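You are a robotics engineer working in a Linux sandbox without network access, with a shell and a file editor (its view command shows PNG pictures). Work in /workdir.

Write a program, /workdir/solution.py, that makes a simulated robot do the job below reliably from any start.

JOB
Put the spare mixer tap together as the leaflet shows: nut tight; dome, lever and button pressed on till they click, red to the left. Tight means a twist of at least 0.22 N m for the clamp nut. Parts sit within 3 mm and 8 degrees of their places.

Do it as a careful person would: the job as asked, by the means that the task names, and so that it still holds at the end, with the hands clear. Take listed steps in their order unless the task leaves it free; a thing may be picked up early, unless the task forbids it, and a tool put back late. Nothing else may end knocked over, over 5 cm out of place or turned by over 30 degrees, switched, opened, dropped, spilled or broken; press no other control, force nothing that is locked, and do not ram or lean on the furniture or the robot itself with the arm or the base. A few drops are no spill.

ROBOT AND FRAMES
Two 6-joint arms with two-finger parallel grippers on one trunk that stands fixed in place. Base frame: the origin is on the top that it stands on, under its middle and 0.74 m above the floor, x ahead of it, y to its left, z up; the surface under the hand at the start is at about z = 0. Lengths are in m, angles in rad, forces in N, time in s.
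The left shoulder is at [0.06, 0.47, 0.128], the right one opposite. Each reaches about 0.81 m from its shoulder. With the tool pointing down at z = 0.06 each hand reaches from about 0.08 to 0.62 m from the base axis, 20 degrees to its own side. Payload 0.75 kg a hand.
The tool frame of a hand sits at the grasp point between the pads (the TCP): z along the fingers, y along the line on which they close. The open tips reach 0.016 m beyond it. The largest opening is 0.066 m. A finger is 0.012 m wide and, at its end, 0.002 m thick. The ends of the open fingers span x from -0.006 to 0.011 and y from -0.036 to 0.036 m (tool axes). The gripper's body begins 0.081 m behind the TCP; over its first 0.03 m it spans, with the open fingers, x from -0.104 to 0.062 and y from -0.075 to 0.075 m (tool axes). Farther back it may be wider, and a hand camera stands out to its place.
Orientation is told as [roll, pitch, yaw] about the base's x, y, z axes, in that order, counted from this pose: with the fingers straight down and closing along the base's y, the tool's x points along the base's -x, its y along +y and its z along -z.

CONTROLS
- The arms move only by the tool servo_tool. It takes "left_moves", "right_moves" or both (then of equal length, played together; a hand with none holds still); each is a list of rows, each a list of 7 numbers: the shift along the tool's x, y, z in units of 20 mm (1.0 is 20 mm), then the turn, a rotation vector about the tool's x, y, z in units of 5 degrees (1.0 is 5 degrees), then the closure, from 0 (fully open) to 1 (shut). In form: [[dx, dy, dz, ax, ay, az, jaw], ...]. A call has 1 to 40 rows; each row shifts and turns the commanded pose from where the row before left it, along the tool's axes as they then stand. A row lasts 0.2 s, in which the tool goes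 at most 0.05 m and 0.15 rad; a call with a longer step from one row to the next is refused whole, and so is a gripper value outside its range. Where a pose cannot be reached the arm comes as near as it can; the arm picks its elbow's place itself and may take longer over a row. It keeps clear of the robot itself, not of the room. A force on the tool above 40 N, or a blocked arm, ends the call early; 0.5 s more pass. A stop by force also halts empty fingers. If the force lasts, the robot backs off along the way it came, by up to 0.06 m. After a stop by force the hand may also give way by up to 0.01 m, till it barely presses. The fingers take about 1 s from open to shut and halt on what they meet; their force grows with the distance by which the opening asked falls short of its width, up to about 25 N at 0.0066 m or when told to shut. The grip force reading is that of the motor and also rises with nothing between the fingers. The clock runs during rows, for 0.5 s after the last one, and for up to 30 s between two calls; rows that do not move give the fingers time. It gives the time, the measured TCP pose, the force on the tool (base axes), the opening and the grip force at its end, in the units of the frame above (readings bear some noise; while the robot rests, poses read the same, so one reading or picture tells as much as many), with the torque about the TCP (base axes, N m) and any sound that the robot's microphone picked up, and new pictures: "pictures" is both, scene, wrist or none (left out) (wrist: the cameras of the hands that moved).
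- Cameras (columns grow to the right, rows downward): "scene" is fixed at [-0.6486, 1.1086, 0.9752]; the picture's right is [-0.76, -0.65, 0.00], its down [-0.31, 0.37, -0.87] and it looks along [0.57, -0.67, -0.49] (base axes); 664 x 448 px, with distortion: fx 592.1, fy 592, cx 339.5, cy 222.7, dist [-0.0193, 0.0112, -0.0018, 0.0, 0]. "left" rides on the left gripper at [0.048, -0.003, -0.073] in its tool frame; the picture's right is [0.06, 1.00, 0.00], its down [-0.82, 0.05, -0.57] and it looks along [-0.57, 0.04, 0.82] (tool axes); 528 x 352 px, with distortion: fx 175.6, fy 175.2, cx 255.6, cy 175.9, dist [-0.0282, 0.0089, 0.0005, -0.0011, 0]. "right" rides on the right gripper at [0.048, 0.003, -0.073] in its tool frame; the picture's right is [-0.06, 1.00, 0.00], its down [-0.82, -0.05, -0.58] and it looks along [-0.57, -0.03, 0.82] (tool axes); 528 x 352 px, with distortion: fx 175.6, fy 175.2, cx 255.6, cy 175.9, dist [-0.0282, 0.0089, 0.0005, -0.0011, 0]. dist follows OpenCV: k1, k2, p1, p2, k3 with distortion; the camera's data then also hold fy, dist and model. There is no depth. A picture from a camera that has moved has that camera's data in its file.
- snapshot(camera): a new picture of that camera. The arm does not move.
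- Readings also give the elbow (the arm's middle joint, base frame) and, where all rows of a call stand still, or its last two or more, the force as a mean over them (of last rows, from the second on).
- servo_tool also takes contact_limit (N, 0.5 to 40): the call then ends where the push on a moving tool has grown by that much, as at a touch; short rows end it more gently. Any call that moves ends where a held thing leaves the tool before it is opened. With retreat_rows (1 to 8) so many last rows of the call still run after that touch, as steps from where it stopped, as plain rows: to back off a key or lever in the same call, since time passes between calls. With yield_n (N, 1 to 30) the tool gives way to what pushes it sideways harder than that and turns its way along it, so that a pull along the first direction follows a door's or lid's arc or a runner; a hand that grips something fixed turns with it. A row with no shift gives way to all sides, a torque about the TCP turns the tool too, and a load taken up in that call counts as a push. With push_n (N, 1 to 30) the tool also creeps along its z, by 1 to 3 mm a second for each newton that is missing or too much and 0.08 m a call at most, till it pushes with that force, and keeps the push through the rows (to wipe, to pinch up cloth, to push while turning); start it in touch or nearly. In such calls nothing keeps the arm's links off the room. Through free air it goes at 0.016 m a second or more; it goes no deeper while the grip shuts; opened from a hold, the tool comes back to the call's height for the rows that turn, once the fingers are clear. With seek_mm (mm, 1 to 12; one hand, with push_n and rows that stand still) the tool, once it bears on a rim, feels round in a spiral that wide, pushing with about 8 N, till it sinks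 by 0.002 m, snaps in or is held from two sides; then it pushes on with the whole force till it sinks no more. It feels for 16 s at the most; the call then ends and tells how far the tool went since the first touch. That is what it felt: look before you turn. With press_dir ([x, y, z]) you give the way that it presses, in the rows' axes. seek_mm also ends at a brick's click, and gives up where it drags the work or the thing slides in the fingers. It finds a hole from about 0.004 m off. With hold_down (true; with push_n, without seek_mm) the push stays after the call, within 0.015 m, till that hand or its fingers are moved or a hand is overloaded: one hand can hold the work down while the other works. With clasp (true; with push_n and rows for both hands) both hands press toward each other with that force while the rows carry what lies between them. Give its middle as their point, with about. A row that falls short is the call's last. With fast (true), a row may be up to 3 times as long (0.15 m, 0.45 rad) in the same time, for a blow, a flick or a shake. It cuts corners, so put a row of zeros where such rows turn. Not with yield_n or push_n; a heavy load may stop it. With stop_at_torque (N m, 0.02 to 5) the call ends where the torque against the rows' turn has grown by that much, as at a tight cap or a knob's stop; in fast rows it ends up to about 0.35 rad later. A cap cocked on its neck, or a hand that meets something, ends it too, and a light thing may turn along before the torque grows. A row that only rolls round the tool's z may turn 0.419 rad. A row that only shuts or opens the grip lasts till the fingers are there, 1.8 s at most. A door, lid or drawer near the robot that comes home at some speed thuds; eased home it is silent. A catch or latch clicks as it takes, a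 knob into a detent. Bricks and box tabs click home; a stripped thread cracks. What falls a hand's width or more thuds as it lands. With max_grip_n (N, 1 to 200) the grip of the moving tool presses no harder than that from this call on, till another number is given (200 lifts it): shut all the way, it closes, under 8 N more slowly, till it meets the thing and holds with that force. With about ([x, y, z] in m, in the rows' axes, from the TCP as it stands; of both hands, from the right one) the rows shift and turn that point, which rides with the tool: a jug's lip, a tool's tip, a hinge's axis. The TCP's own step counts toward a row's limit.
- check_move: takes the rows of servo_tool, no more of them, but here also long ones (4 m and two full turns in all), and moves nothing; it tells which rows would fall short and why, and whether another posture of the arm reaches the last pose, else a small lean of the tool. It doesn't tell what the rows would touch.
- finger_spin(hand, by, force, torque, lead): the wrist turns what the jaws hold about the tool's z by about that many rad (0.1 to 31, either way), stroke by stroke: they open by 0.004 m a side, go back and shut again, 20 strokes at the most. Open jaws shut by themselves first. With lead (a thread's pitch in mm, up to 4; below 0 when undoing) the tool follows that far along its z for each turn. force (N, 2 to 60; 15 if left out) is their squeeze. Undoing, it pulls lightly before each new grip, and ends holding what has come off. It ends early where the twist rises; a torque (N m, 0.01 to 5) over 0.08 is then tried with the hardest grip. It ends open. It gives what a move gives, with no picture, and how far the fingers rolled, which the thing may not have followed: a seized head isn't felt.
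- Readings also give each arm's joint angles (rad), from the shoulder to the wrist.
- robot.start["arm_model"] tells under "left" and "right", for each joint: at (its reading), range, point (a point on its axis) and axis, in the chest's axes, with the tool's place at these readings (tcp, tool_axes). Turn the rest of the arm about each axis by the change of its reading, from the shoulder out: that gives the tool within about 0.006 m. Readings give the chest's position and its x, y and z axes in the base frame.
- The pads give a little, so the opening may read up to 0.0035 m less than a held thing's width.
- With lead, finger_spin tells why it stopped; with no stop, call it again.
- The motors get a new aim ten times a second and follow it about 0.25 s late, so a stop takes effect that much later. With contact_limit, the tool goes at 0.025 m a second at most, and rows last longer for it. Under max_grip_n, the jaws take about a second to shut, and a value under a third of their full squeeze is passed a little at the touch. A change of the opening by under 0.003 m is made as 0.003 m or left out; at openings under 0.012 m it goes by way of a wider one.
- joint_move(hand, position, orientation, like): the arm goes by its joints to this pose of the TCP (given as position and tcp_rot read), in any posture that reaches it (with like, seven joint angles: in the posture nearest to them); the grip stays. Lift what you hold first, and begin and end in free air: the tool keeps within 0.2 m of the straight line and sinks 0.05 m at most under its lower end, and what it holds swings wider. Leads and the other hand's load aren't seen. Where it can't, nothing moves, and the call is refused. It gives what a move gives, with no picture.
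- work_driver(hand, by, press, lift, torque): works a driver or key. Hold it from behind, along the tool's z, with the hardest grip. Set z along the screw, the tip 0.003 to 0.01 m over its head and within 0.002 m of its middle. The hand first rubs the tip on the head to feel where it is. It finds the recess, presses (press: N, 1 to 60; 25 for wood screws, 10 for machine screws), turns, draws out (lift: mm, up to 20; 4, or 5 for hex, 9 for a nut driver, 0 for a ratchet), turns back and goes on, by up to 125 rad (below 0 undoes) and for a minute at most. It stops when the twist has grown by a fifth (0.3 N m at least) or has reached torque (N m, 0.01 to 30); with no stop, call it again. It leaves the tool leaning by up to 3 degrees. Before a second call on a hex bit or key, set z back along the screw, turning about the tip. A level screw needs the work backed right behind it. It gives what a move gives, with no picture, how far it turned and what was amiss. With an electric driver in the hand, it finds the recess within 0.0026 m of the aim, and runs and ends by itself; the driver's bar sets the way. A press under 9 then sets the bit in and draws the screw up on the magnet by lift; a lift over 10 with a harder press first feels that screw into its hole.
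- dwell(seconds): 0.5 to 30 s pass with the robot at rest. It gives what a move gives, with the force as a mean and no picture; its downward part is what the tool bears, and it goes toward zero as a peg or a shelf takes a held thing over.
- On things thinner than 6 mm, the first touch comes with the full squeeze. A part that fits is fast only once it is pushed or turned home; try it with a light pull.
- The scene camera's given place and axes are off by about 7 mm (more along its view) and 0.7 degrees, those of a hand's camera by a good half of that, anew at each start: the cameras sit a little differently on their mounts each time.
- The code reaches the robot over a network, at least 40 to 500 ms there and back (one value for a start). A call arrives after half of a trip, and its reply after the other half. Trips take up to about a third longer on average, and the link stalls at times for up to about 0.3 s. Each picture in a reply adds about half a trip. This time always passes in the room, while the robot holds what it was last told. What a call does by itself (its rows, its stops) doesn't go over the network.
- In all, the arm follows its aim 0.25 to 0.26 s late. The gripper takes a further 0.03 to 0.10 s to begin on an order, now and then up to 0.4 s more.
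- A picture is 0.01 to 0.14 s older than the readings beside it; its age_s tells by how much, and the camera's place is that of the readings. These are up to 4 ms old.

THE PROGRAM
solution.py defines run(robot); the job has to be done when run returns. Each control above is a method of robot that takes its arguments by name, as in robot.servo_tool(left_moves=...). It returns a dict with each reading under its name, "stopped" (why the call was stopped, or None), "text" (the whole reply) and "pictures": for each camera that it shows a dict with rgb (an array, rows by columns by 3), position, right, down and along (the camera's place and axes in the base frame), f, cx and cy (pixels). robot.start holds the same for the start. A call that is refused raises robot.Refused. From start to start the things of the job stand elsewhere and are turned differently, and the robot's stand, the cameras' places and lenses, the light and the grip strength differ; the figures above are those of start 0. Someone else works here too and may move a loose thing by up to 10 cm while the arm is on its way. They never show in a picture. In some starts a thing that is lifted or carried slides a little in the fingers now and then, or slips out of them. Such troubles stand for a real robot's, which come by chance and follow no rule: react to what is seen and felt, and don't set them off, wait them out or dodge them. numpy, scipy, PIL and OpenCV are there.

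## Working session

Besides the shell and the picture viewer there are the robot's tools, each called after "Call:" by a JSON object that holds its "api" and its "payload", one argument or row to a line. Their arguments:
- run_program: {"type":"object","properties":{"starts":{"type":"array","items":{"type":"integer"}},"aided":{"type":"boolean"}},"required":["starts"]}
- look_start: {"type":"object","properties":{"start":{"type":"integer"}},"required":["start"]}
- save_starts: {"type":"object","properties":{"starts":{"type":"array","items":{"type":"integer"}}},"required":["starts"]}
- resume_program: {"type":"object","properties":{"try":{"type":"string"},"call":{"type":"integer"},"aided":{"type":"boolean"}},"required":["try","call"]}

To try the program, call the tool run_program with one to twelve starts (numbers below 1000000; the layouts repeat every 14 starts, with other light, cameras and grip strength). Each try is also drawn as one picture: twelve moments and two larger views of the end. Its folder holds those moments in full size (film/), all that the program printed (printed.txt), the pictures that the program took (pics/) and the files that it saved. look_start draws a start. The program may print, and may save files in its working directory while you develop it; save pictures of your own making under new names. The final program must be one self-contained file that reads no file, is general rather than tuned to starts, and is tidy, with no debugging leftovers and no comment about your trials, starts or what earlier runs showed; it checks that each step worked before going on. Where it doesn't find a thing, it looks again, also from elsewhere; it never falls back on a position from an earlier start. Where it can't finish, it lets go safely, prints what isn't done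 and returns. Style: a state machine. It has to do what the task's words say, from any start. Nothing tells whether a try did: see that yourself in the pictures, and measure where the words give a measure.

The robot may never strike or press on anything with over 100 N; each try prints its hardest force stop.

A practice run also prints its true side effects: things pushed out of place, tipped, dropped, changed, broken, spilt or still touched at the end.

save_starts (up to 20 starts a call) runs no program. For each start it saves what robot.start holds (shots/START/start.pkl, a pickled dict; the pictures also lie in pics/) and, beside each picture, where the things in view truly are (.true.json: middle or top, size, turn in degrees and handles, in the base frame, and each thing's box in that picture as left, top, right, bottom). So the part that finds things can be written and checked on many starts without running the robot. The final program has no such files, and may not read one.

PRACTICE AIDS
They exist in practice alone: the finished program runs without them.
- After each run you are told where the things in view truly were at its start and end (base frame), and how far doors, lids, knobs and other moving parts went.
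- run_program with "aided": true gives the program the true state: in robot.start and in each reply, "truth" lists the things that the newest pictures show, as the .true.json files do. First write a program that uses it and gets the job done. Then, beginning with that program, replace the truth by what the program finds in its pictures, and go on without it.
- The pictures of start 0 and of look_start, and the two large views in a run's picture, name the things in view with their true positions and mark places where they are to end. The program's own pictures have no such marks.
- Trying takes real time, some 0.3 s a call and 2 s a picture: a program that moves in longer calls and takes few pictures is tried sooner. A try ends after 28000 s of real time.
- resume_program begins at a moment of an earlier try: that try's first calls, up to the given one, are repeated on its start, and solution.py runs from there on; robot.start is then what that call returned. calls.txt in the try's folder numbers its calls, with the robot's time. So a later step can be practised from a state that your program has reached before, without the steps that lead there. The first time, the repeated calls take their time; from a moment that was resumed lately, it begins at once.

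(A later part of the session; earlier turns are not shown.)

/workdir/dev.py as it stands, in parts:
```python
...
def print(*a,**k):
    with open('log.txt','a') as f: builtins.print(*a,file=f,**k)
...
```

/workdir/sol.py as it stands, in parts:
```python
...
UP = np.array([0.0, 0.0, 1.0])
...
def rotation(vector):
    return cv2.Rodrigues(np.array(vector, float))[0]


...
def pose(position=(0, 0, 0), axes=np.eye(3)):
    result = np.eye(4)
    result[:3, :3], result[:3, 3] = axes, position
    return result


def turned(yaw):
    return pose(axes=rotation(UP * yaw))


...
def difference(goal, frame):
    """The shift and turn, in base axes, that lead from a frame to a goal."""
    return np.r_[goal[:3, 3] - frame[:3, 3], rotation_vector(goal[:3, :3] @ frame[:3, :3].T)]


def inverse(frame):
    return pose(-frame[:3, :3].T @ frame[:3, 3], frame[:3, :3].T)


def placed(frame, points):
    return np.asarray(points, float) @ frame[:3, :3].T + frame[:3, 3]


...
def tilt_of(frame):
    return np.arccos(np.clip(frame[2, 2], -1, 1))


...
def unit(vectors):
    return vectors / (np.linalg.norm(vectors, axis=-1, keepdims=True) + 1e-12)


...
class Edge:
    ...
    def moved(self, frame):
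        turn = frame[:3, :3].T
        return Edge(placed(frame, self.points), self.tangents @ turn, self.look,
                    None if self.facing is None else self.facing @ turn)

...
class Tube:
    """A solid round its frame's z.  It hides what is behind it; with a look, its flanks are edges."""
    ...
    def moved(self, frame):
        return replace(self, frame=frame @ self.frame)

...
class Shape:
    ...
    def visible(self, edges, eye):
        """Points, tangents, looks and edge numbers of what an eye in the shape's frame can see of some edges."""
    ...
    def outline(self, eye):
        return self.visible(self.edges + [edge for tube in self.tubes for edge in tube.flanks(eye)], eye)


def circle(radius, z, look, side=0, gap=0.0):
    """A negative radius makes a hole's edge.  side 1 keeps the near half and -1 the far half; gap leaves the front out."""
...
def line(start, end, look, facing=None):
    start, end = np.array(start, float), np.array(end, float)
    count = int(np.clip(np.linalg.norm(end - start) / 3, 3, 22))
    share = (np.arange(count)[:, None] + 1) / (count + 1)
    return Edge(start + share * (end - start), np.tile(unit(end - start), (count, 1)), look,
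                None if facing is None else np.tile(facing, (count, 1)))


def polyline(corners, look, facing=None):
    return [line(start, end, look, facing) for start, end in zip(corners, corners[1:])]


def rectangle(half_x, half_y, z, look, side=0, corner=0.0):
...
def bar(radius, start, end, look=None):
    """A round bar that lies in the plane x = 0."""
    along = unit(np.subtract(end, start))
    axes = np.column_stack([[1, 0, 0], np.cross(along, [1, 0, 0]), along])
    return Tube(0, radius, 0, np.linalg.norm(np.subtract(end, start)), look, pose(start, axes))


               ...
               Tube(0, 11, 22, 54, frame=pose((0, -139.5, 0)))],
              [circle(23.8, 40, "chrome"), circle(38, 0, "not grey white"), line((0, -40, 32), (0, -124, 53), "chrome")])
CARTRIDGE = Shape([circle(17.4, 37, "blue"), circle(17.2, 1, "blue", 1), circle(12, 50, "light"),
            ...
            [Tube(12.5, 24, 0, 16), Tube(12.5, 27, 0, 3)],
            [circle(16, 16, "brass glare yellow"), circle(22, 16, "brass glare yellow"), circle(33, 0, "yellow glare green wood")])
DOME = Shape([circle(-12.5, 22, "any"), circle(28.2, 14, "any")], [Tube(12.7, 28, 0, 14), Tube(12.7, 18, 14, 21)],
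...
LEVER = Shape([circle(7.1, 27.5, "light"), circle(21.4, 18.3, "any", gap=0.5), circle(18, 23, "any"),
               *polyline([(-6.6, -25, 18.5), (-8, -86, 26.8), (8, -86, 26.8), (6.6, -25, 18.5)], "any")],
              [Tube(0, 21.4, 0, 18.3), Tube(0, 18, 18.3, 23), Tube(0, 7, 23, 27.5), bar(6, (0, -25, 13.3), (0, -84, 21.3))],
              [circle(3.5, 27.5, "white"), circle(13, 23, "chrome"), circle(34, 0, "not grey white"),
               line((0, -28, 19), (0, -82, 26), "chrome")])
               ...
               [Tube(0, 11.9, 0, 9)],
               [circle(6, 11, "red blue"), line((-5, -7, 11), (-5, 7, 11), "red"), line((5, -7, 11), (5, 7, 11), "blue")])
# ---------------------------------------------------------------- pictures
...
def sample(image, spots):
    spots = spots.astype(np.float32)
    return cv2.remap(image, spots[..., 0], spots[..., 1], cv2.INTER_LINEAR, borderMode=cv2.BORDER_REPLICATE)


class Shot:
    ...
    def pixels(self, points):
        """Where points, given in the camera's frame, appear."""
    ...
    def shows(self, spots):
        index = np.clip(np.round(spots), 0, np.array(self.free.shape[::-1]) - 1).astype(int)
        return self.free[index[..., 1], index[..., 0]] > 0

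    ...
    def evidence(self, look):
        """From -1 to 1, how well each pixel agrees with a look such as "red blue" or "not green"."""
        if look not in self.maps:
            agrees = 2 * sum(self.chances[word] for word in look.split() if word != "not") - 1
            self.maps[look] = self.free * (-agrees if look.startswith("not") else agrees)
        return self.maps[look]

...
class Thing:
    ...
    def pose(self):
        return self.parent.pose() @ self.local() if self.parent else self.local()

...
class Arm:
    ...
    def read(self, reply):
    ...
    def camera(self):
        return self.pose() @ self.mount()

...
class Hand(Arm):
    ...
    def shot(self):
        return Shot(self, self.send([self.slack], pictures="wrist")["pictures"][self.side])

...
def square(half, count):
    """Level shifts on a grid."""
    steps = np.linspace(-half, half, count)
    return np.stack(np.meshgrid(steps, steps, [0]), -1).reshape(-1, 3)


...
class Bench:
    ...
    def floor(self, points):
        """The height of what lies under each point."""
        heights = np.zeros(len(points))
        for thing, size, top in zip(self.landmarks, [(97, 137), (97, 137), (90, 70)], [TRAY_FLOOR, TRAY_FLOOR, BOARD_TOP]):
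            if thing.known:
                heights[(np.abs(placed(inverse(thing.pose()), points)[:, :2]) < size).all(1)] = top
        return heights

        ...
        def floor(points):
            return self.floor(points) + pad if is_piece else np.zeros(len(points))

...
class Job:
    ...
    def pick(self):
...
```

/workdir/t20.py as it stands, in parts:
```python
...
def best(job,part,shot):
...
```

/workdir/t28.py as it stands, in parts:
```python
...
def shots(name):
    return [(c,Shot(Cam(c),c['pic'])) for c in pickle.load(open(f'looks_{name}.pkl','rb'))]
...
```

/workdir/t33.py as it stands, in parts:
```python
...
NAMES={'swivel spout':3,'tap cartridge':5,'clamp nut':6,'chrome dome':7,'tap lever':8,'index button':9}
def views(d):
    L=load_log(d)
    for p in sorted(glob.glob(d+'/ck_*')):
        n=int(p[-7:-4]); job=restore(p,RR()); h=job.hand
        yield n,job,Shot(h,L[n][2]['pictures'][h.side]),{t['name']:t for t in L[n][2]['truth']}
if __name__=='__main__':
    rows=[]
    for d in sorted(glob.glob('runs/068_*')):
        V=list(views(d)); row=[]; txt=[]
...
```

View /workdir/v/a.png

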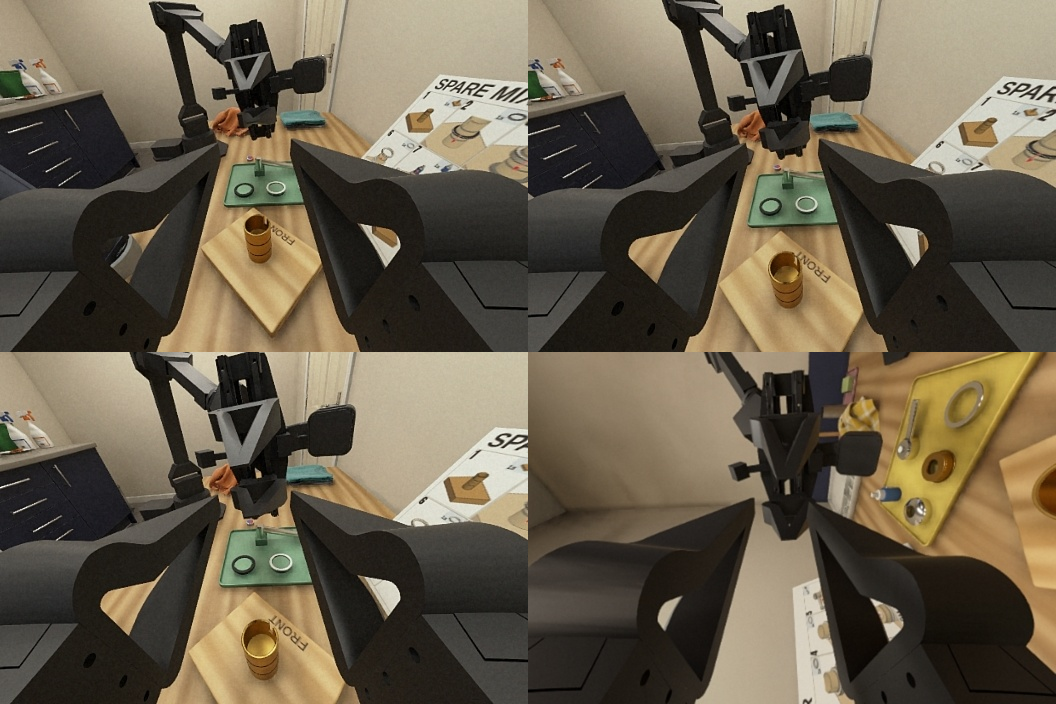

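```bash
cd /workdir && cat > t35.py <<'E'
from t33 import *
rows=[]
for d,name,k in (('10','swivel spout',2),('7','swivel spout',2.2),('8','clamp nut',6),('8','chrome dome',6),('1','tap lever',3)):
    c=[]
    for n,job,s,T in views('runs/068_start'+d):
        if name in T:
            p=np.array(T[name]['centre'])*1e3; u=s.pixels(placed(inverse(s.hand.camera()),p))
            c.append((np.hypot(*(u-[256,130]))+500*(not s.shows(u+[[0,0],[12,12],[-12,12],[0,-12]]).all()),u,s))
    c.sort(key=lambda a:a[0])
    rows.append(np.vstack([cv2.warpAffine(s.rgb[...,::-1],np.array([[k,0,150-k*u[0]],[0,k,170-k*u[1]]]),(300,340),flags=cv2.INTER_CUBIC) for _,u,s in (c+c)[:3]]))
cv2.imwrite('v/a.png',np.hstack(rows))
E
python3 t35.py
```

```text
(no output)
```

View /workdir/v/a.png

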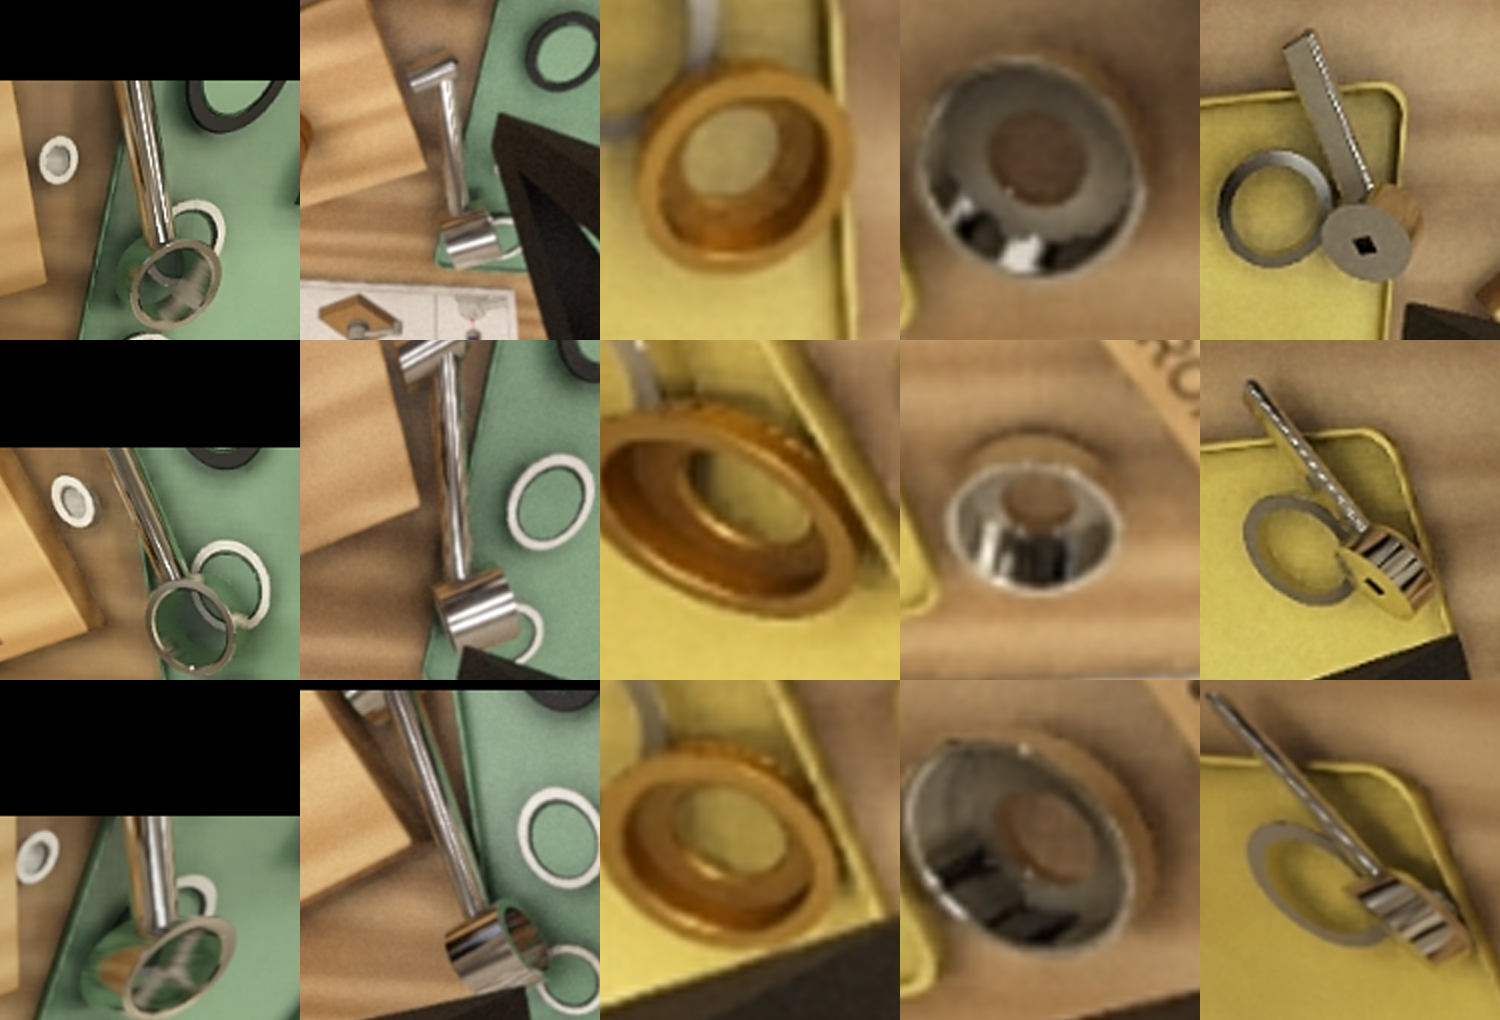

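```bash
cd /workdir && cat > f1.py <<'E'
from t33 import *
import time
def rims(*circles): return [circle(r,z,"any") for r,z in circles]
def disc(radius,z,look,up):
    return replace(circle(radius,z,look),facing=np.tile(UP*up,(len(circle(radius,z,look).points),1)))
NOZ=pose((0,-139.5,0))
W={}
W[3]=Shape(rims((26.4,40),(-21.1,40),(26.4,0),(-21.1,0))+[e.moved(NOZ) for e in rims((10,56),(10,16))],
   [Tube(21.1,26.4,0,40,"any"),bar(7.4,(0,-27,21.2),(0,-130,46.7),"any"),Tube(0,10,16,56,"any",NOZ)],
   [disc(23.8,40,"chrome",1),disc(23.8,0,"chrome",-1)]+[line((x,-40,24.4+z),(x,-124,45.2+z),"chrome",(x,0,z)) for x,z in ((0,7.7),(0,-7.7),(7.5,0),(-7.5,0))])
W[5]=Shape(rims((17.3,37),(17.3,0),(12,50),(12,37))+rectangle(4.4,4.4,64,"any"),[Tube(0,17.2,0,37,"any"),Tube(0,12,37,50,"any"),Tube(0,4.6,50,64,"any")],
   [circle(17.2,9,"blue",1),circle(17.2,30,"blue",1),circle(12,45,"grey white",1),circle(4.6,58,"grey white",1)])
W[6]=Shape(rims((24.1,16),(-12.4,16),(27,0),(-21,0)),[Tube(12.5,24,13,16),Tube(21,24,0,16),Tube(21,27,0,3)],
   [disc(18,16,"brass glare yellow",1),disc(24,0,"brass glare yellow",-1)])
W[7]=Shape(rims((-12.5,22),(28.2,14),(28,0),(-26,0)),[Tube(26,28,0,14),Tube(17,27,13,17),Tube(12.7,18,18,21)],
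   [disc(16,21.5,"chrome",1),disc(23,18.5,"chrome",1),disc(20,13,"chrome black",-1)])
W[8]=Shape(rims((7.1,27.5),(18,23),(21.4,0))+[circle(21.4,18.3,"any",gap=.5)]+rectangle(4.6,4.6,0,"any")+polyline([(-6.6, -25, 18.5), (-8, -86, 26.8), (8, -86, 26.8), (6.6, -25, 18.5)], "any"),
   [Tube(0,21.4,0,18.3,"any")]+LEVER.tubes[1:3],
   [disc(3.5,27.5,"white",1),disc(13,23,"chrome",1),disc(14,0,"chrome",-1),disc(2,0,"black",-1),line((0,-28,19),(0,-82,26),"chrome")])
W[9]=Shape(rims((10.3,11),(11.9,9),(11.9,0),(-7.3,0)),[Tube(0,11.9,0,9,"any"),Tube(0,10.3,9,11)],
   [disc(6,11,"red blue",1),disc(9.6,0,"white",-1),disc(4,0,"white grey",-1),circle(11.9,4,"white grey",1)])
R=lambda *v: rotation(v)
ATT={3:[R(0,0,0),R(0,np.pi,0),R(0,1.57,0),R(0,-1.57,0),R(.8,0,0)],5:[R(0,0,0),R(0,1.57,0)],6:[R(0,0,0),R(0,np.pi,0)],7:[R(0,0,0),R(0,np.pi,0)],8:[R(0,0,0),R(.3,0,0)@R(0,np.pi,0)],9:[R(0,0,0),R(0,np.pi,0),R(0,1.57,0)]}
def match2(shape, shot, frame, shifts):
    back = inverse(shot.hand.camera())
    to_camera = back @ frame
    eye, shifts = inverse(to_camera)[:3, 3], np.float32(shifts @ back[:3, :3].T)[:, None]
    points, _, looks, number = shape.visible(shape.paints, eye)
    score=np.zeros(len(shifts))
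    if len(points):
        spots = shot.pixels(np.float32(placed(to_camera, points)) + shifts)
        paints = [sample(shot.evidence(looks[number == k][0]), spots[:, number == k]).mean(1) for k in np.unique(number)]
        score += 0.5 * sum(paints) / len(paints)
    points, tangents, _, _ = shape.outline(eye)
    near = placed(to_camera, points)
    along = shot.pixels(placed(to_camera, points + 0.01 * tangents)) - shot.pixels(near)
    angles = 2 * np.arctan2(along[:, 1], along[:, 0])
    grain = sample(shot.grain, shot.pixels(np.float32(near) + shifts))
    return score + (grain[..., 0] @ np.cos(angles) + grain[..., 1] @ np.sin(angles)) / max(len(points), 1)
def tumble(shape,atts,shot,floor,middle,radius,keep=10):
    pts=np.vstack([e.points for e in shape.edges]); centre=(pts.max(0)+pts.min(0))/2; size=np.linalg.norm(pts-centre,axis=1).max()
    back=inverse(shot.hand.camera()); cell=square(48,25); seeds=[]
    cells=[c for c in square(200,5)+middle*[1,1,0] if np.hypot(*(c-middle)[:2])<radius+50 and shot.shows(shot.pixels(placed(back,c+cell))).any() and placed(back,c+cell)[:,2].min()>60]
    for att in atts:
        rnd=abs(att[2,2])>.99 and abs(centre[1])<3
        for yaw in np.arange(0,2*np.pi,7 if rnd else min(8/size,.3)):
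            A=rotation(UP*yaw)@att; low=((pts-centre)@A.T)[:,2].min()
            for c in cells:
                sh=cell+UP*floor(c+cell)[:,None]; m=sh.mean(0); F=pose(c+m-UP*low-A@centre,A)
                s=match2(shape,shot,F,sh-m); k=s.argmax(); seeds.append((s[k],pose(sh[k]-m)@F))
    seeds.sort(key=lambda a:-a[0]); pick=[]
    for s,F in seeds:
        if len(pick)<keep and all(np.abs(difference(F@pose(centre),G@pose(centre))/[25,25,25,.5,.5,.5]).max()>1 for _,G in pick): pick.append((s,F))
    random=np.random.default_rng(0); out=[]
    for s0,F in pick:
        s=s0
        for scale in np.geomspace(1,.1,150):
            G=F@pose(centre)@pose(axes=rotation(random.normal(size=3)*scale*np.array([.25,.25,.25])*random.random()))@pose(-centre)
            sh=random.normal(size=(60,3))*scale*4
            P=placed(G,pts); gap=(P[:,2]-floor(P)).min()+sh[:,2]
            t=match2(shape,shot,G,sh)-.002*np.maximum(gap,0)-.02*np.maximum(-gap-3,0)
            if t.max()>s: s,F=t.max(),pose(sh[t.argmax()])@G
        out.append((s,s0,F))
    return sorted(out,key=lambda a:-a[0]),centre
def crop(s,shape,F,centre,k):
    class T: pass
    im=cv2.resize(s.rgb[...,::-1],None,fx=k,fy=k,interpolation=cv2.INTER_CUBIC); C=inverse(s.hand.camera())@F
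    for u in s.pixels(placed(C,shape.outline(inverse(C)[:3,3])[0])): cv2.circle(im,(int((u[0]+.5)*k*16),int((u[1]+.5)*k*16)),16,(255,0,255),-1,cv2.LINE_AA,4)
    u=s.pixels(placed(C,centre))*k
    return cv2.warpAffine(im,np.array([[1,0,120-u[0]],[0,1,120-u[1]]]),(240,240))
if __name__=='__main__':
    k=int(sys.argv[1]); name=[n for n in NAMES if NAMES[n]==k][0]; rows=[]
    for d in sorted(glob.glob('runs/068_*')):
        c=[]
        for n,job,s,T in views(d):
            if name in T:
                p=np.array(T[name]['centre'])*1e3; u=s.pixels(placed(inverse(s.hand.camera()),p))
                c.append((np.hypot(*(u-[256,130]))+500*(not s.shows(u+[[0,0],[12,12],[-12,12],[0,-12]]).all()),p,job,s,T[name],n))
        c.sort(key=lambda a:a[0]); row=[np.zeros((240,240,3),np.uint8)]*3
        for i,(q,p,job,s,t,n) in enumerate(c[:3]):
            t0=time.time(); out,centre=tumble(W[k],ATT[k],s,job.bench.floor,p+[30,20,0],100)
            print(d[-7:],n,'true',t['tilt'],'|',' '.join('%.2f/%.2f d%.0f t%.0f,'%(a,b,np.linalg.norm(placed(F,centre)-p),np.degrees(tilt_of(F))) for a,b,F in out[:4]),'%.0fs'%(time.time()-t0),flush=True)
            if out: row[i]=crop(s,W[k],out[0][2],centre,1.6 if k==3 else 2.4 if k==8 else 4)
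        rows.append(np.vstack(row))
    cv2.imwrite(f'v/f{k}.png',np.hstack(rows))
E
export OMP_NUM_THREADS=1 OPENBLAS_NUM_THREADS=1; (python3 f1.py 3 > v/f3.txt &  python3 f1.py 9 > v/f9.txt; wait); cat v/f3.txt v/f9.txt
```

```text
_start1 166 true 26 | 0.81/0.32 d167 t44, 0.63/0.54 d197 t43, 0.58/0.30 d154 t45, 0.56/0.32 d227 t57, 29s
_start1 173 true 26 | 0.96/0.54 d52 t48, 0.95/0.71 d49 t48, 0.84/0.43 d230 t40, 0.76/0.43 d73 t50, 25s
_start1 164 true 26 | 1.05/0.61 d182 t40, 0.92/0.33 d190 t40, 0.77/0.39 d164 t44, 0.65/0.50 d187 t50, 26s
start10 157 true 177 | 0.75/0.46 d9 t18, 0.67/0.55 d3 t175, 0.66/0.29 d172 t54, 0.57/0.31 d164 t45, 28s
start10 159 true 177 | 0.63/0.46 d6 t15, 0.60/0.55 d9 t177, 0.60/0.32 d10 t105, 0.38/0.29 d8 t6, 31s
start10 166 true 177 | 0.66/0.52 d97 t46, 0.60/0.51 d56 t48, 0.59/0.59 d74 t46, 0.59/0.59 d89 t46, 25s
_start2 155 true 158 | 0.76/0.55 d8 t159, 0.76/0.35 d171 t55, 0.74/0.50 d7 t19, 0.67/0.34 d128 t155, 34s
_start2 157 true 158 | 0.60/0.31 d4 t159, 0.57/0.36 d17 t20, 0.55/0.31 d188 t16, 0.45/0.31 d60 t171, 35s
_start2 162 true 158 | 0.91/0.50 d219 t40, 0.82/0.45 d100 t49, 0.74/0.58 d77 t50, 0.71/0.44 d77 t53, 30s
_start5 187 true 17 | 0.86/0.46 d7 t22, 0.71/0.53 d10 t174, 0.67/0.33 d24 t109, 0.67/0.34 d29 t106, 32s
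_start5 181 true 17 | 0.78/0.34 d142 t45, 0.63/0.59 d139 t45, 0.61/0.41 d10 t165, 0.60/0.30 d7 t15, 33s
_start5 190 true 17 | 0.96/0.67 d41 t50, 0.84/0.77 d63 t49, 0.65/0.47 d86 t48, 0.61/0.61 d61 t46, 33s
_start7 149 true 90 | 0.99/0.68 d134 t41, 0.94/0.60 d154 t41, 0.81/0.60 d20 t97, 0.80/0.67 d11 t92, 33s
_start7 151 true 90 | 0.80/0.62 d12 t86, 0.78/0.41 d19 t103, 0.72/0.44 d34 t101, 0.71/0.50 d181 t47, 34s
_start7 153 true 90 | 0.66/0.45 d76 t51, 0.57/0.44 d44 t172, 0.53/0.43 d52 t8, 0.50/0.50 d75 t90, 31s
_start8 160 true 8 | 0.87/0.58 d8 t11, 0.78/0.71 d10 t179, 0.76/0.67 d6 t83, 0.71/0.56 d160 t83, 32s
_start8 162 true 8 | 0.94/0.67 d71 t40, 0.78/0.61 d14 t7, 0.75/0.67 d14 t179, 0.70/0.67 d13 t88, 33s
_start8 167 true 8 | 0.93/0.55 d41 t45, 0.93/0.82 d50 t44, 0.79/0.59 d84 t45, 0.55/0.46 d26 t91, 31s
_start1 164 true 90 | 1.12/0.50 d62 t65, 0.97/0.66 d5 t144, 0.96/0.42 d5 t71, 0.96/0.44 d164 t49, 2s
_start1 170 true 90 | 1.21/0.55 d43 t77, 1.21/0.53 d42 t76, 0.83/0.64 d120 t93, 0.82/0.48 d117 t81, 2s
_start1 173 true 90 | 0.78/0.45 d75 t74, 0.73/0.52 d7 t152, 0.73/0.49 d76 t95, 0.62/0.37 d4 t92, 2s
start10 155 true 180 | 1.21/1.15 d51 t96, 1.20/0.75 d51 t82, 1.19/0.50 d45 t96, 1.18/1.11 d2 t157, 2s
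start10 157 true 180 | 1.28/0.45 d1 t173, 1.28/0.46 d1 t173, 1.28/0.54 d1 t172, 1.28/0.97 d1 t172, 2s
start10 159 true 180 | 1.22/0.90 d3 t153, 1.17/0.59 d3 t175, 0.98/0.56 d95 t75, 0.97/0.64 d4 t113, 2s
_start2 157 true 180 | 1.27/0.72 d5 t166, 1.26/1.03 d5 t168, 1.26/0.84 d215 t83, 1.06/0.71 d162 t96, 2s
_start2 159 true 180 | 1.28/0.93 d241 t99, 1.26/0.79 d229 t83, 1.06/0.73 d3 t149, 1.03/0.87 d3 t165, 2s
_start2 155 true 180 | 1.10/0.85 d7 t150, 1.10/0.75 d7 t150, 1.05/0.87 d7 t171, 0.93/0.70 d65 t100, 2s
_start5 192 true 180 | 1.12/0.62 d3 t151, 1.11/0.74 d3 t151, 1.11/0.62 d3 t151, 1.10/0.73 d3 t157, 2s
_start5 183 true 180 | 1.14/1.03 d3 t178, 1.11/0.73 d1 t150, 1.04/0.66 d201 t102, 1.03/0.78 d3 t127, 2s
_start5 190 true 180 | 1.01/0.97 d6 t174, 0.98/0.63 d6 t146, 0.96/0.77 d8 t101, 0.96/0.90 d8 t100, 2s
_start7 149 true 180 | 1.29/1.16 d110 t93, 1.29/1.24 d4 t171, 1.29/0.62 d5 t166, 1.29/0.69 d4 t164, 2s
_start7 155 true 180 | 1.22/0.68 d1 t156, 1.22/1.04 d1 t155, 1.22/0.80 d1 t156, 1.21/0.62 d3 t156, 2s
_start7 158 true 180 | 1.18/0.68 d5 t150, 1.18/1.02 d5 t150, 1.18/0.84 d5 t150, 1.16/0.38 d81 t60, 2s
_start8 156 true 180 | 1.12/0.57 d3 t164, 1.12/1.08 d4 t166, 1.12/0.43 d3 t172, 1.12/0.71 d3 t172, 2s
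_start8 162 true 180 | 1.14/0.59 d185 t106, 1.12/0.70 d184 t71, 1.12/0.60 d141 t73, 1.09/0.78 d4 t149, 2s
_start8 165 true 180 | 1.11/0.42 d2 t148, 1.11/0.66 d2 t148, 1.10/1.03 d3 t174, 1.10/0.58 d2 t172, 2s
```

```bash
cd /workdir && cat > f2.py <<'E'
from f1 import *
def agree(shape, shot, camera, frame, shifts):
    """score and the share of the outline that is in view"""
    back = inverse(camera)
    to_camera = back @ frame
    eye, shifts = inverse(to_camera)[:3, 3], np.float32(shifts @ back[:3, :3].T)[:, None]
    points, tangents, _, _ = shape.outline(eye)
    near = placed(to_camera, points)
    shown=shot.shows(shot.pixels(near))&(near[:,2]>40)
    if not shown.any(): return np.zeros(len(shifts)),0
    along = shot.pixels(placed(to_camera, points + 0.01 * tangents)) - shot.pixels(near)
    angles = 2 * np.arctan2(along[:, 1], along[:, 0])
    w=np.linalg.norm(np.cross(tangents,unit(eye-points)),axis=1)
    grain = sample(shot.grain, shot.pixels(np.float32(near) + shifts))
    score= (grain[..., 0] @ (w*np.cos(angles)) + grain[..., 1] @ (w*np.sin(angles))) / max(len(points), 1)
    points, _, looks, number = shape.visible(shape.paints, eye)
    if len(points):
        spots = shot.pixels(np.float32(placed(to_camera, points)) + shifts)
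        paints = [sample(shot.evidence(looks[number == k][0]), spots[:, number == k]).mean(1) for k in np.unique(number)]
        score += 0.5 * sum(paints) / len(paints)
    return score,shown.mean()
def joint(shape,shots,frame,shifts):
    r=[agree(shape,s,c,frame,shifts) for s,c in shots]
    return sum(a for a,_ in r)/(sum(b for _,b in r)+.7)
def tumble(shape,atts,shots,floor,middle,radius,keep=8):
    pts=np.vstack([e.points for e in shape.edges]); centre=(pts.max(0)+pts.min(0))/2; size=np.linalg.norm(pts-centre,axis=1).max()
    shot,camera=shots[-1]
    back=inverse(camera); cell=square(47.5,20); pick=[]
    cells=[c for c in square(200,5)+middle*[1,1,0] if np.hypot(*(c-middle)[:2])<radius+50 and shot.shows(shot.pixels(placed(back,c+cell))).any() and placed(back,c+cell)[:,2].min()>60]
    for att in atts:
        rnd=abs(att[2,2])>.99 and abs(centre[1])<3; seeds=[]
        for yaw in np.arange(0,2*np.pi,7 if rnd else min(11/size,.4)):
            A=rotation(UP*yaw)@att; low=((pts-centre)@A.T)[:,2].min()
            for c in cells:
                sh=cell+UP*floor(c+cell)[:,None]; m=sh.mean(0); F=pose(c+m-UP*low-A@centre,A)
                s,_=agree(shape,shot,camera,F,sh-m); k=s.argmax(); seeds.append((s[k],pose(sh[k]-m)@F))
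        seeds.sort(key=lambda a:-a[0])
        for s,F in seeds[:12]:
            sh=(placed(F,centre)-camera[:3,3]); sh=np.linspace(-10,30,9)[:,None]*sh/sh[2]
            t=joint(shape,shots,F,sh); pick.append((t.max(),pose(sh[t.argmax()])@F))
    pick.sort(key=lambda a:-a[0]); P=[]
    for s,F in pick:
        if len(P)<keep and all(np.abs(difference(F@pose(centre),G@pose(centre))/[25,25,25,.5,.5,.5]).max()>1 for _,G in P): P.append((s,F))
    random=np.random.default_rng(0); out=[]
    for s0,F in P:
        s=0
        for scale in np.geomspace(1,.1,120):
            G=F@pose(centre)@pose(axes=rotation(random.normal(size=3)*scale*np.array([.25,.25,.25])*random.random()))@pose(-centre)
            sh=random.normal(size=(60,3))*scale*4
            Q=placed(G,pts); gap=(Q[:,2]-floor(Q)).min()+sh[:,2]
            t=joint(shape,shots,G,sh)-.002*np.maximum(gap,0)-.02*np.maximum(-gap-3,0)
            if t.max()>s: s,F=t.max(),pose(sh[t.argmax()])@G
        out.append((s,s0,F))
    return sorted(out,key=lambda a:-a[0]),centre
if __name__=='__main__':
  for k in map(int,sys.argv[1:]):
    name=[n for n in NAMES if NAMES[n]==k][0]; rows=[]
    for d in sorted(glob.glob('runs/068_*')):
        c=[]
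        for n,job,s,T in views(d):
            if name in T:
                p=np.array(T[name]['centre'])*1e3; u=s.pixels(placed(inverse(s.hand.camera()),p))
                c.append((np.hypot(*(u-[256,130]))+500*(not s.shows(u+[[0,0],[12,12],[-12,12],[0,-12]]).all()),p,job,s,T[name],n))
        c.sort(key=lambda a:a[0]); row=[np.zeros((240,240,3),np.uint8)]*3; c=c[:3]
        if c:
            q,p,job,s,t,n=c[0]; shots=[(a[3],a[3].hand.camera()) for a in c[::-1]]
            t0=time.time(); out,centre=tumble(W[k],ATT[k],shots,job.bench.floor,p+[30,20,0],100)
            print(k,d[-7:],n,'true',t['tilt'],'|',' '.join('%.2f/%.2f d%.0f t%.0f,'%(a,b,np.linalg.norm(placed(F,centre)-p),np.degrees(tilt_of(F))) for a,b,F in out[:5]),'%.0fs'%(time.time()-t0),flush=True)
            for i,a in enumerate(c): row[i]=crop(a[3],W[k],out[0][2],centre,1.6 if k==3 else 2.4 if k==8 else 4)
        rows.append(np.vstack(row))
    cv2.imwrite(f'v/f{k}.png',np.hstack(rows))
E
export OMP_NUM_THREADS=1 OPENBLAS_NUM_THREADS=1; (python3 f2.py 3 5 > v/f3.txt &  python3 f2.py 9 6 7 8 > v/f9.txt; wait); cat v/f3.txt v/f9.txt
```

```text
3 _start1 166 true 26 | 0.53/0.24 d5 t27, 0.45/0.33 d198 t40, 0.30/0.24 d6 t178, 0.30/0.21 d3 t113, 0.23/0.16 d253 t39, 20s
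3 start10 157 true 177 | 0.55/0.49 d4 t175, 0.48/0.43 d14 t4, 0.46/0.19 d16 t122, 0.41/0.31 d27 t18, 0.37/0.28 d28 t57, 21s
3 _start2 155 true 158 | 0.60/0.31 d3 t160, 0.44/0.26 d3 t111, 0.36/0.25 d7 t72, 0.33/0.22 d6 t72, 0.30/0.24 d9 t11, 21s
3 _start5 187 true 17 | 0.55/0.21 d3 t16, 0.49/0.30 d45 t108, 0.43/0.26 d52 t112, 0.39/0.35 d10 t177, 0.36/0.17 d17 t114, 22s
3 _start7 149 true 90 | 0.46/0.37 d45 t102, 0.46/0.39 d10 t166, 0.45/0.36 d46 t165, 0.45/0.30 d8 t167, 0.41/0.34 d14 t10, 22s
3 _start8 160 true 8 | 0.56/0.38 d4 t8, 0.45/0.28 d5 t83, 0.42/0.32 d12 t175, 0.37/0.27 d40 t85, 0.37/0.31 d116 t4, 23s
5 _start1 175 true 0 | 0.27/0.07 d142 t37, 0.18/0.11 d163 t98, 0.17/0.11 d151 t97, 0.16/0.08 d178 t59, 0.15/0.08 d202 t80, 5s
5 start10 168 true 0 | 0.54/0.08 d7 t16, 0.53/0.44 d9 t16, 0.13/0.04 d116 t112, 0.12/0.07 d169 t71, 0.11/0.03 d68 t101, 5s
5 _start2 162 true 0 | 0.64/0.02 d0 t9, 0.63/0.00 d1 t9, 0.63/0.38 d1 t9, 0.63/0.00 d1 t11, 0.44/0.05 d5 t29, 6s
5 _start5 196 true 90 | 0.56/0.52 d4 t91, 0.42/0.14 d19 t100, 0.41/0.23 d17 t100, 0.35/0.23 d24 t60, 0.25/0.21 d14 t84, 6s
5 _start7 162 true 0 | 0.63/0.46 d7 t12, 0.63/0.06 d7 t12, 0.11/0.05 d168 t59, 0.10/0.08 d19 t83, 0.09/0.03 d165 t99, 6s
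5 _start8 169 true 0 | 0.58/0.07 d5 t5, 0.58/0.51 d5 t5, 0.57/0.08 d5 t5, 0.18/0.08 d13 t66, 0.18/0.13 d12 t67, 5s
9 _start1 164 true 90 | 0.52/0.16 d5 t77, 0.51/0.25 d5 t76, 0.50/0.32 d2 t146, 0.47/0.37 d3 t89, 0.36/0.24 d64 t65, 4s
9 start10 155 true 180 | 0.87/0.68 d2 t176, 0.87/0.27 d2 t172, 0.78/0.29 d2 t152, 0.56/0.39 d4 t11, 0.49/0.22 d47 t108, 3s
9 _start2 157 true 180 | 0.82/0.41 d6 t169, 0.82/0.68 d6 t168, 0.63/0.43 d158 t55, 0.52/0.45 d187 t93, 0.48/0.43 d155 t148, 4s
9 _start5 192 true 180 | 0.77/0.45 d4 t151, 0.77/0.68 d2 t168, 0.76/0.49 d3 t156, 0.44/0.35 d8 t36, 0.41/0.35 d224 t104, 4s
9 _start7 149 true 180 | 0.92/0.25 d3 t171, 0.91/0.84 d3 t171, 0.76/0.39 d5 t143, 0.59/0.49 d4 t6, 0.56/0.40 d110 t91, 3s
9 _start8 156 true 180 | 0.77/0.21 d2 t170, 0.77/0.54 d3 t170, 0.75/0.32 d3 t172, 0.72/0.28 d2 t154, 0.48/0.25 d4 t15, 3s
6 _start1 173 true 180 | 0.70/0.59 d173 t1, 0.70/0.44 d229 t23, 0.56/0.20 d229 t140, 0.53/0.48 d176 t179, 0.26/0.19 d12 t24, 3s
6 start10 170 true 0 | 0.93/0.90 d6 t2, 0.76/0.71 d2 t168, 0.57/0.47 d131 t138, 0.53/0.50 d132 t41, 0.49/0.50 d93 t26, 4s
6 _start2 164 true 36 | 0.71/0.57 d126 t28, 0.68/0.65 d10 t3, 0.66/0.65 d7 t173, 0.59/0.45 d132 t135, 0.58/0.42 d132 t135, 4s
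6 _start5 196 true 0 | 0.57/0.42 d110 t140, 0.54/0.50 d133 t46, 0.50/0.41 d98 t14, 0.49/0.47 d137 t169, 0.47/0.45 d60 t11, 3s
6 _start7 164 true 4 | 0.97/0.85 d2 t6, 0.76/0.71 d8 t174, 0.63/0.48 d225 t2, 0.52/0.52 d129 t179, 0.50/0.53 d61 t22, 3s
6 _start8 171 true 167 | 0.91/0.84 d5 t166, 0.87/0.81 d5 t12, 0.73/0.74 d51 t1, 0.67/0.53 d160 t139, 0.61/0.54 d53 t152, 3s
7 _start1 175 true 61 | 0.51/0.36 d11 t157, 0.44/0.25 d170 t55, 0.39/0.22 d185 t146, 0.36/0.31 d172 t34, 0.36/0.31 d170 t116, 3s
7 start10 170 true 156 | 0.81/0.59 d5 t157, 0.46/0.03 d101 t145, 0.44/0.35 d3 t26, 0.24/0.15 d42 t166, 0.18/0.10 d37 t10, 3s
7 _start2 164 true 16 | 0.42/0.23 d159 t155, 0.32/0.11 d145 t144, 0.30/0.20 d135 t144, 0.27/0.11 d142 t29, 0.27/0.19 d134 t36, 3s
7 _start5 194 true 0 | 0.66/0.35 d113 t152, 0.65/0.57 d3 t5, 0.61/0.50 d3 t167, 0.34/0.26 d109 t145, 0.34/0.26 d108 t36, 3s
7 _start7 162 true 0 | 0.75/0.65 d4 t2, 0.66/0.55 d3 t160, 0.47/0.24 d75 t145, 0.36/0.24 d150 t149, 0.31/0.23 d154 t36, 4s
7 _start8 167 true 180 | 0.96/0.89 d4 t174, 0.59/0.49 d8 t20, 0.46/0.36 d187 t38, 0.42/0.05 d99 t156, 0.31/0.35 d217 t156, 3s
8 _start1 179 true 141 | 0.25/0.14 d10 t4, 0.22/-0.04 d2 t158, 0.03/-0.03 d66 t0, 0.00/-0.01 d46 t0, 0.00/-0.06 d41 t163, 7s
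8 start10 164 true 157 | 0.53/0.36 d175 t43, 0.53/0.32 d183 t44, 0.48/0.45 d172 t22, 0.47/0.44 d239 t16, 0.45/0.44 d169 t13, 7s
8 _start2 168 true 0 | 0.71/0.32 d2 t1, 0.71/0.62 d2 t2, 0.40/0.36 d57 t1, 0.39/0.34 d45 t11, 0.36/0.35 d61 t1, 7s
8 _start5 196 true 165 | 0.58/0.23 d8 t164, 0.52/0.43 d5 t12, 0.39/0.26 d62 t170, 0.38/0.38 d186 t9, 0.36/0.32 d64 t26, 7s
8 _start7 158 true 28 | 0.65/0.38 d3 t20, 0.39/0.21 d6 t165, 0.37/0.18 d47 t161, 0.37/0.22 d62 t27, 0.36/0.24 d23 t28, 8s
8 _start8 165 true 0 | 0.75/0.57 d4 t0, 0.72/0.34 d3 t7, 0.44/0.12 d9 t159, 0.42/0.29 d52 t169, 0.39/0.29 d62 t10, 8s
```

View /workdir/v/f3.png

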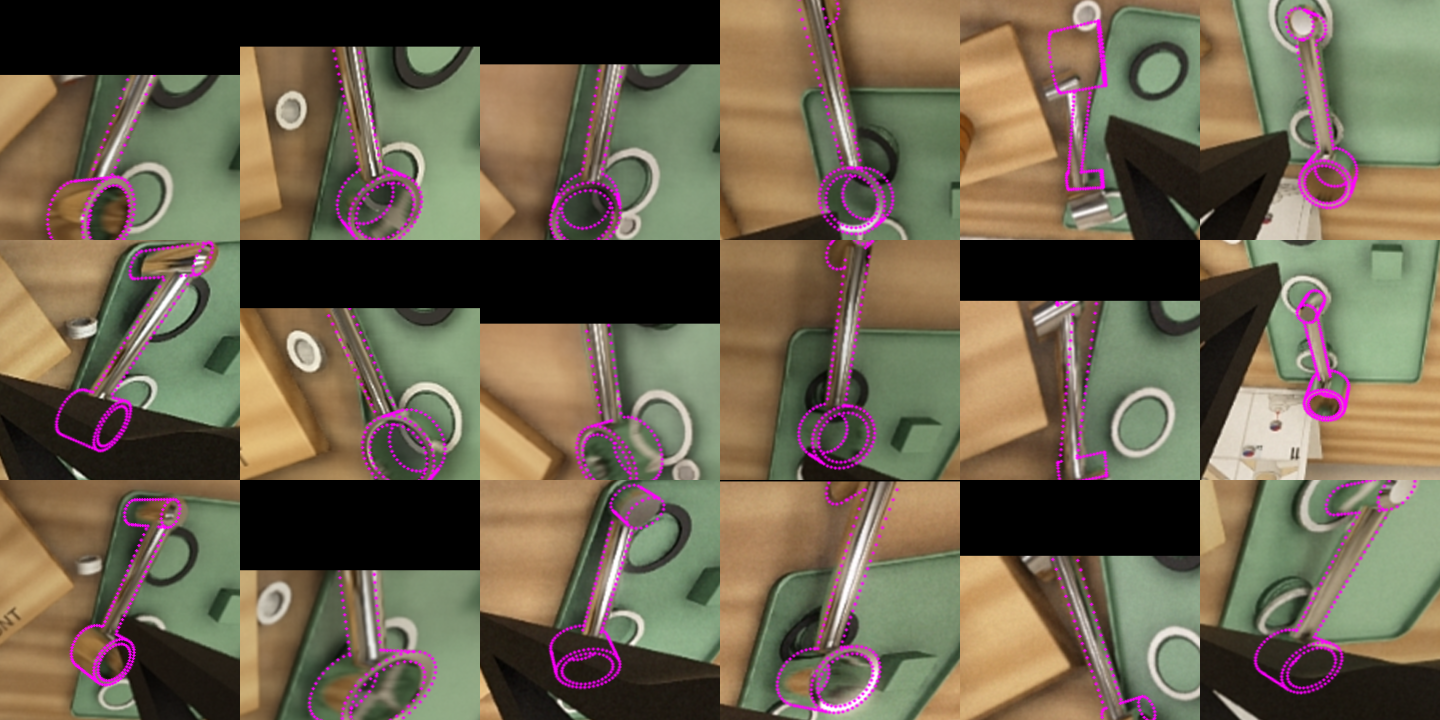

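```bash
cd /workdir && cat > f3.py <<'E'
from f2 import *
from scipy.optimize import minimize
name='swivel spout'
V=[(s,s.hand.camera(),T[name],job) for n,job,s,T in views('runs/068_start7') if name in T]
shots=[(s,c) for s,c,_,_ in V]; t=V[0][2]; p=np.array(t['centre'])*1e3
shape=W[3]; centre=np.array([0,-62.5,29]); random=np.random.default_rng(0); best=[]
for yaw in np.radians([80,100]):
  for side in (1.57,-1.57):
    A=rotation(UP*(yaw-np.pi))@R(0,side,0); F=pose(p-A@centre,A); s=0
    for scale in np.geomspace(1,.05,300):
        G=F@pose(centre)@pose(axes=rotation(random.normal(size=3)*scale*.25*random.random()))@pose(-centre); sh=random.normal(size=(60,3))*scale*4
        q=joint(shape,shots,G,sh)
        if q.max()>s: s,F=q.max(),pose(sh[q.argmax()])@G
    print(yaw,side,s,placed(F,centre)-p,tilt_of(F)); best.append((s,F))
F=max(best,key=lambda a:a[0])[1]; ims=[]
for s,c in shots[:6]:
    # rectify onto the plane x=0 of the part
    yy,zz=np.meshgrid(np.arange(35,-165,-.2),np.arange(70,-10,-.2)); P=np.dstack([0*yy,yy,zz])
    im=sample(s.rgb[...,::-1].copy(),s.pixels(placed(inverse(c)@F,P)))
    C=inverse(c)@F; eye=inverse(C)[:3,3]; Q=shape.outline(eye)[0]; Q=Q+(eye-Q)*(-Q[:,:1]/(eye[0]-Q[:,:1]))
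    for q in Q: cv2.circle(im,(int((35-q[1])*5),int((70-q[2])*5)),2,(255,0,255),-1)
    ims.append(im); print(eye)
cv2.imwrite('v/a.png',np.vstack(ims[:3]))
E
python3 f3.py
```

```text
1.3962634015954636 1.57 0.3537216976281679 [-9.45  6.07 -1.13] 1.8051591590982021
1.3962634015954636 -1.57 0 [0. 0. 0.] 1.57
1.7453292519943295 1.57 0.37312152937934306 [-15.21   4.84  -2.98] 1.7769433240056192
1.7453292519943295 -1.57 0.30721649790458866 [-1.27 -1.51 10.5 ] 1.2299146729724453
[-273.54 -208.04   28.77]
[-272.76  -68.34   35.94]
[-231.31  -59.22 -148.14]
[-234.79 -197.96 -155.94]
[-292.16 -209.48  149.15]
[-292.34  -70.57  153.72]
```

View /workdir/v/a.png

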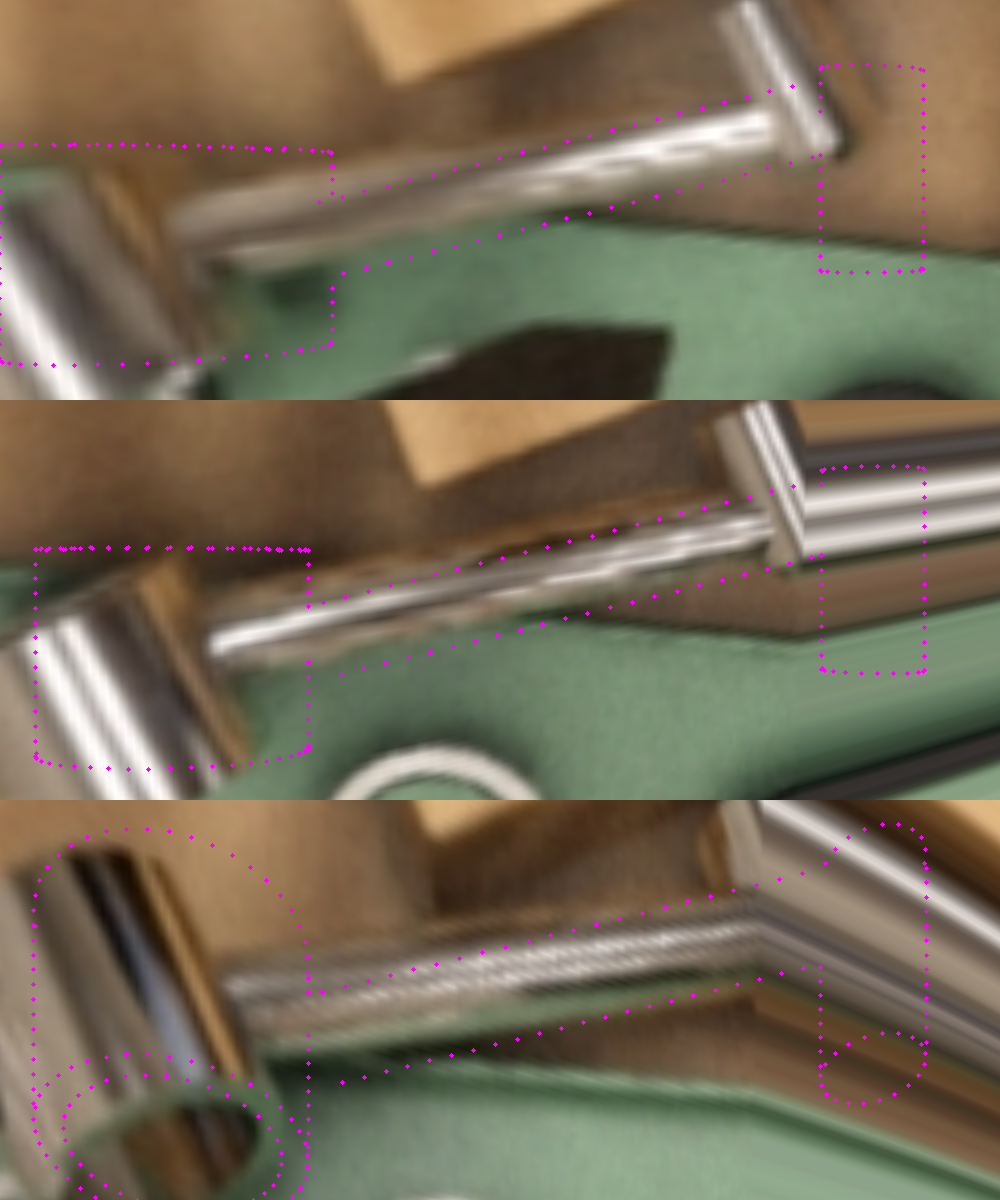

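```bash
cd /workdir && python3 - <<'E'
s=open('f3.py').read()
s=s.replace("F=max(best,key=lambda a:a[0])[1]; ims=[]","""F0=max(best,key=lambda a:a[0])[1]; ims=[]; best=[]
B=shape.tubes[1].frame
for slide in (-25,-18,-10):
    F=F0@B@pose((0,0,slide))@turned(np.pi)@inverse(B); s=0
    for scale in np.geomspace(.5,.05,250):
        G=F@pose(centre)@pose(axes=rotation(random.normal(size=3)*scale*.25*random.random()))@pose(-centre); sh=random.normal(size=(60,3))*scale*4
        q=joint(shape,shots,G,sh)
        if q.max()>s: s,F=q.max(),pose(sh[q.argmax()])@G
    print(slide,s,placed(F,centre)-p,tilt_of(F),F[:3,1]); best.append((s,F))
F=max(best,key=lambda a:a[0])[1]""").replace("np.radians([80,100])","np.radians([100])").replace("(1.57,-1.57)","(1.57,)").replace("ims[:3]","[ims[0],ims[1],ims[4]]")
open('f3.py','w').write(s)
E
python3 f3.py
```

```text
1.7453292519943295 1.57 0.37585657456690386 [-15.1    5.18  -3.27] 1.771796222663261
-25 0.33845247029006564 [-2.84  2.76  0.77] 1.2325580285846363 [0.89 0.4  0.2 ]
-18 0.4254778711832224 [-2.36  5.98 -1.45] 1.4989455208568043 [0.88 0.42 0.23]
-10 0.42437471648260927 [-2.35  6.   -1.59] 1.5000594350438496 [0.88 0.42 0.22]
[ 294.03 -170.93   62.62]
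[270.54 -47.89   0.37]
[236.6   30.71 168.76]
[262.64 -90.86 230.92]
[ 307.14 -219.34  -48.4 ]
[ 284.82  -95.82 -108.07]
```

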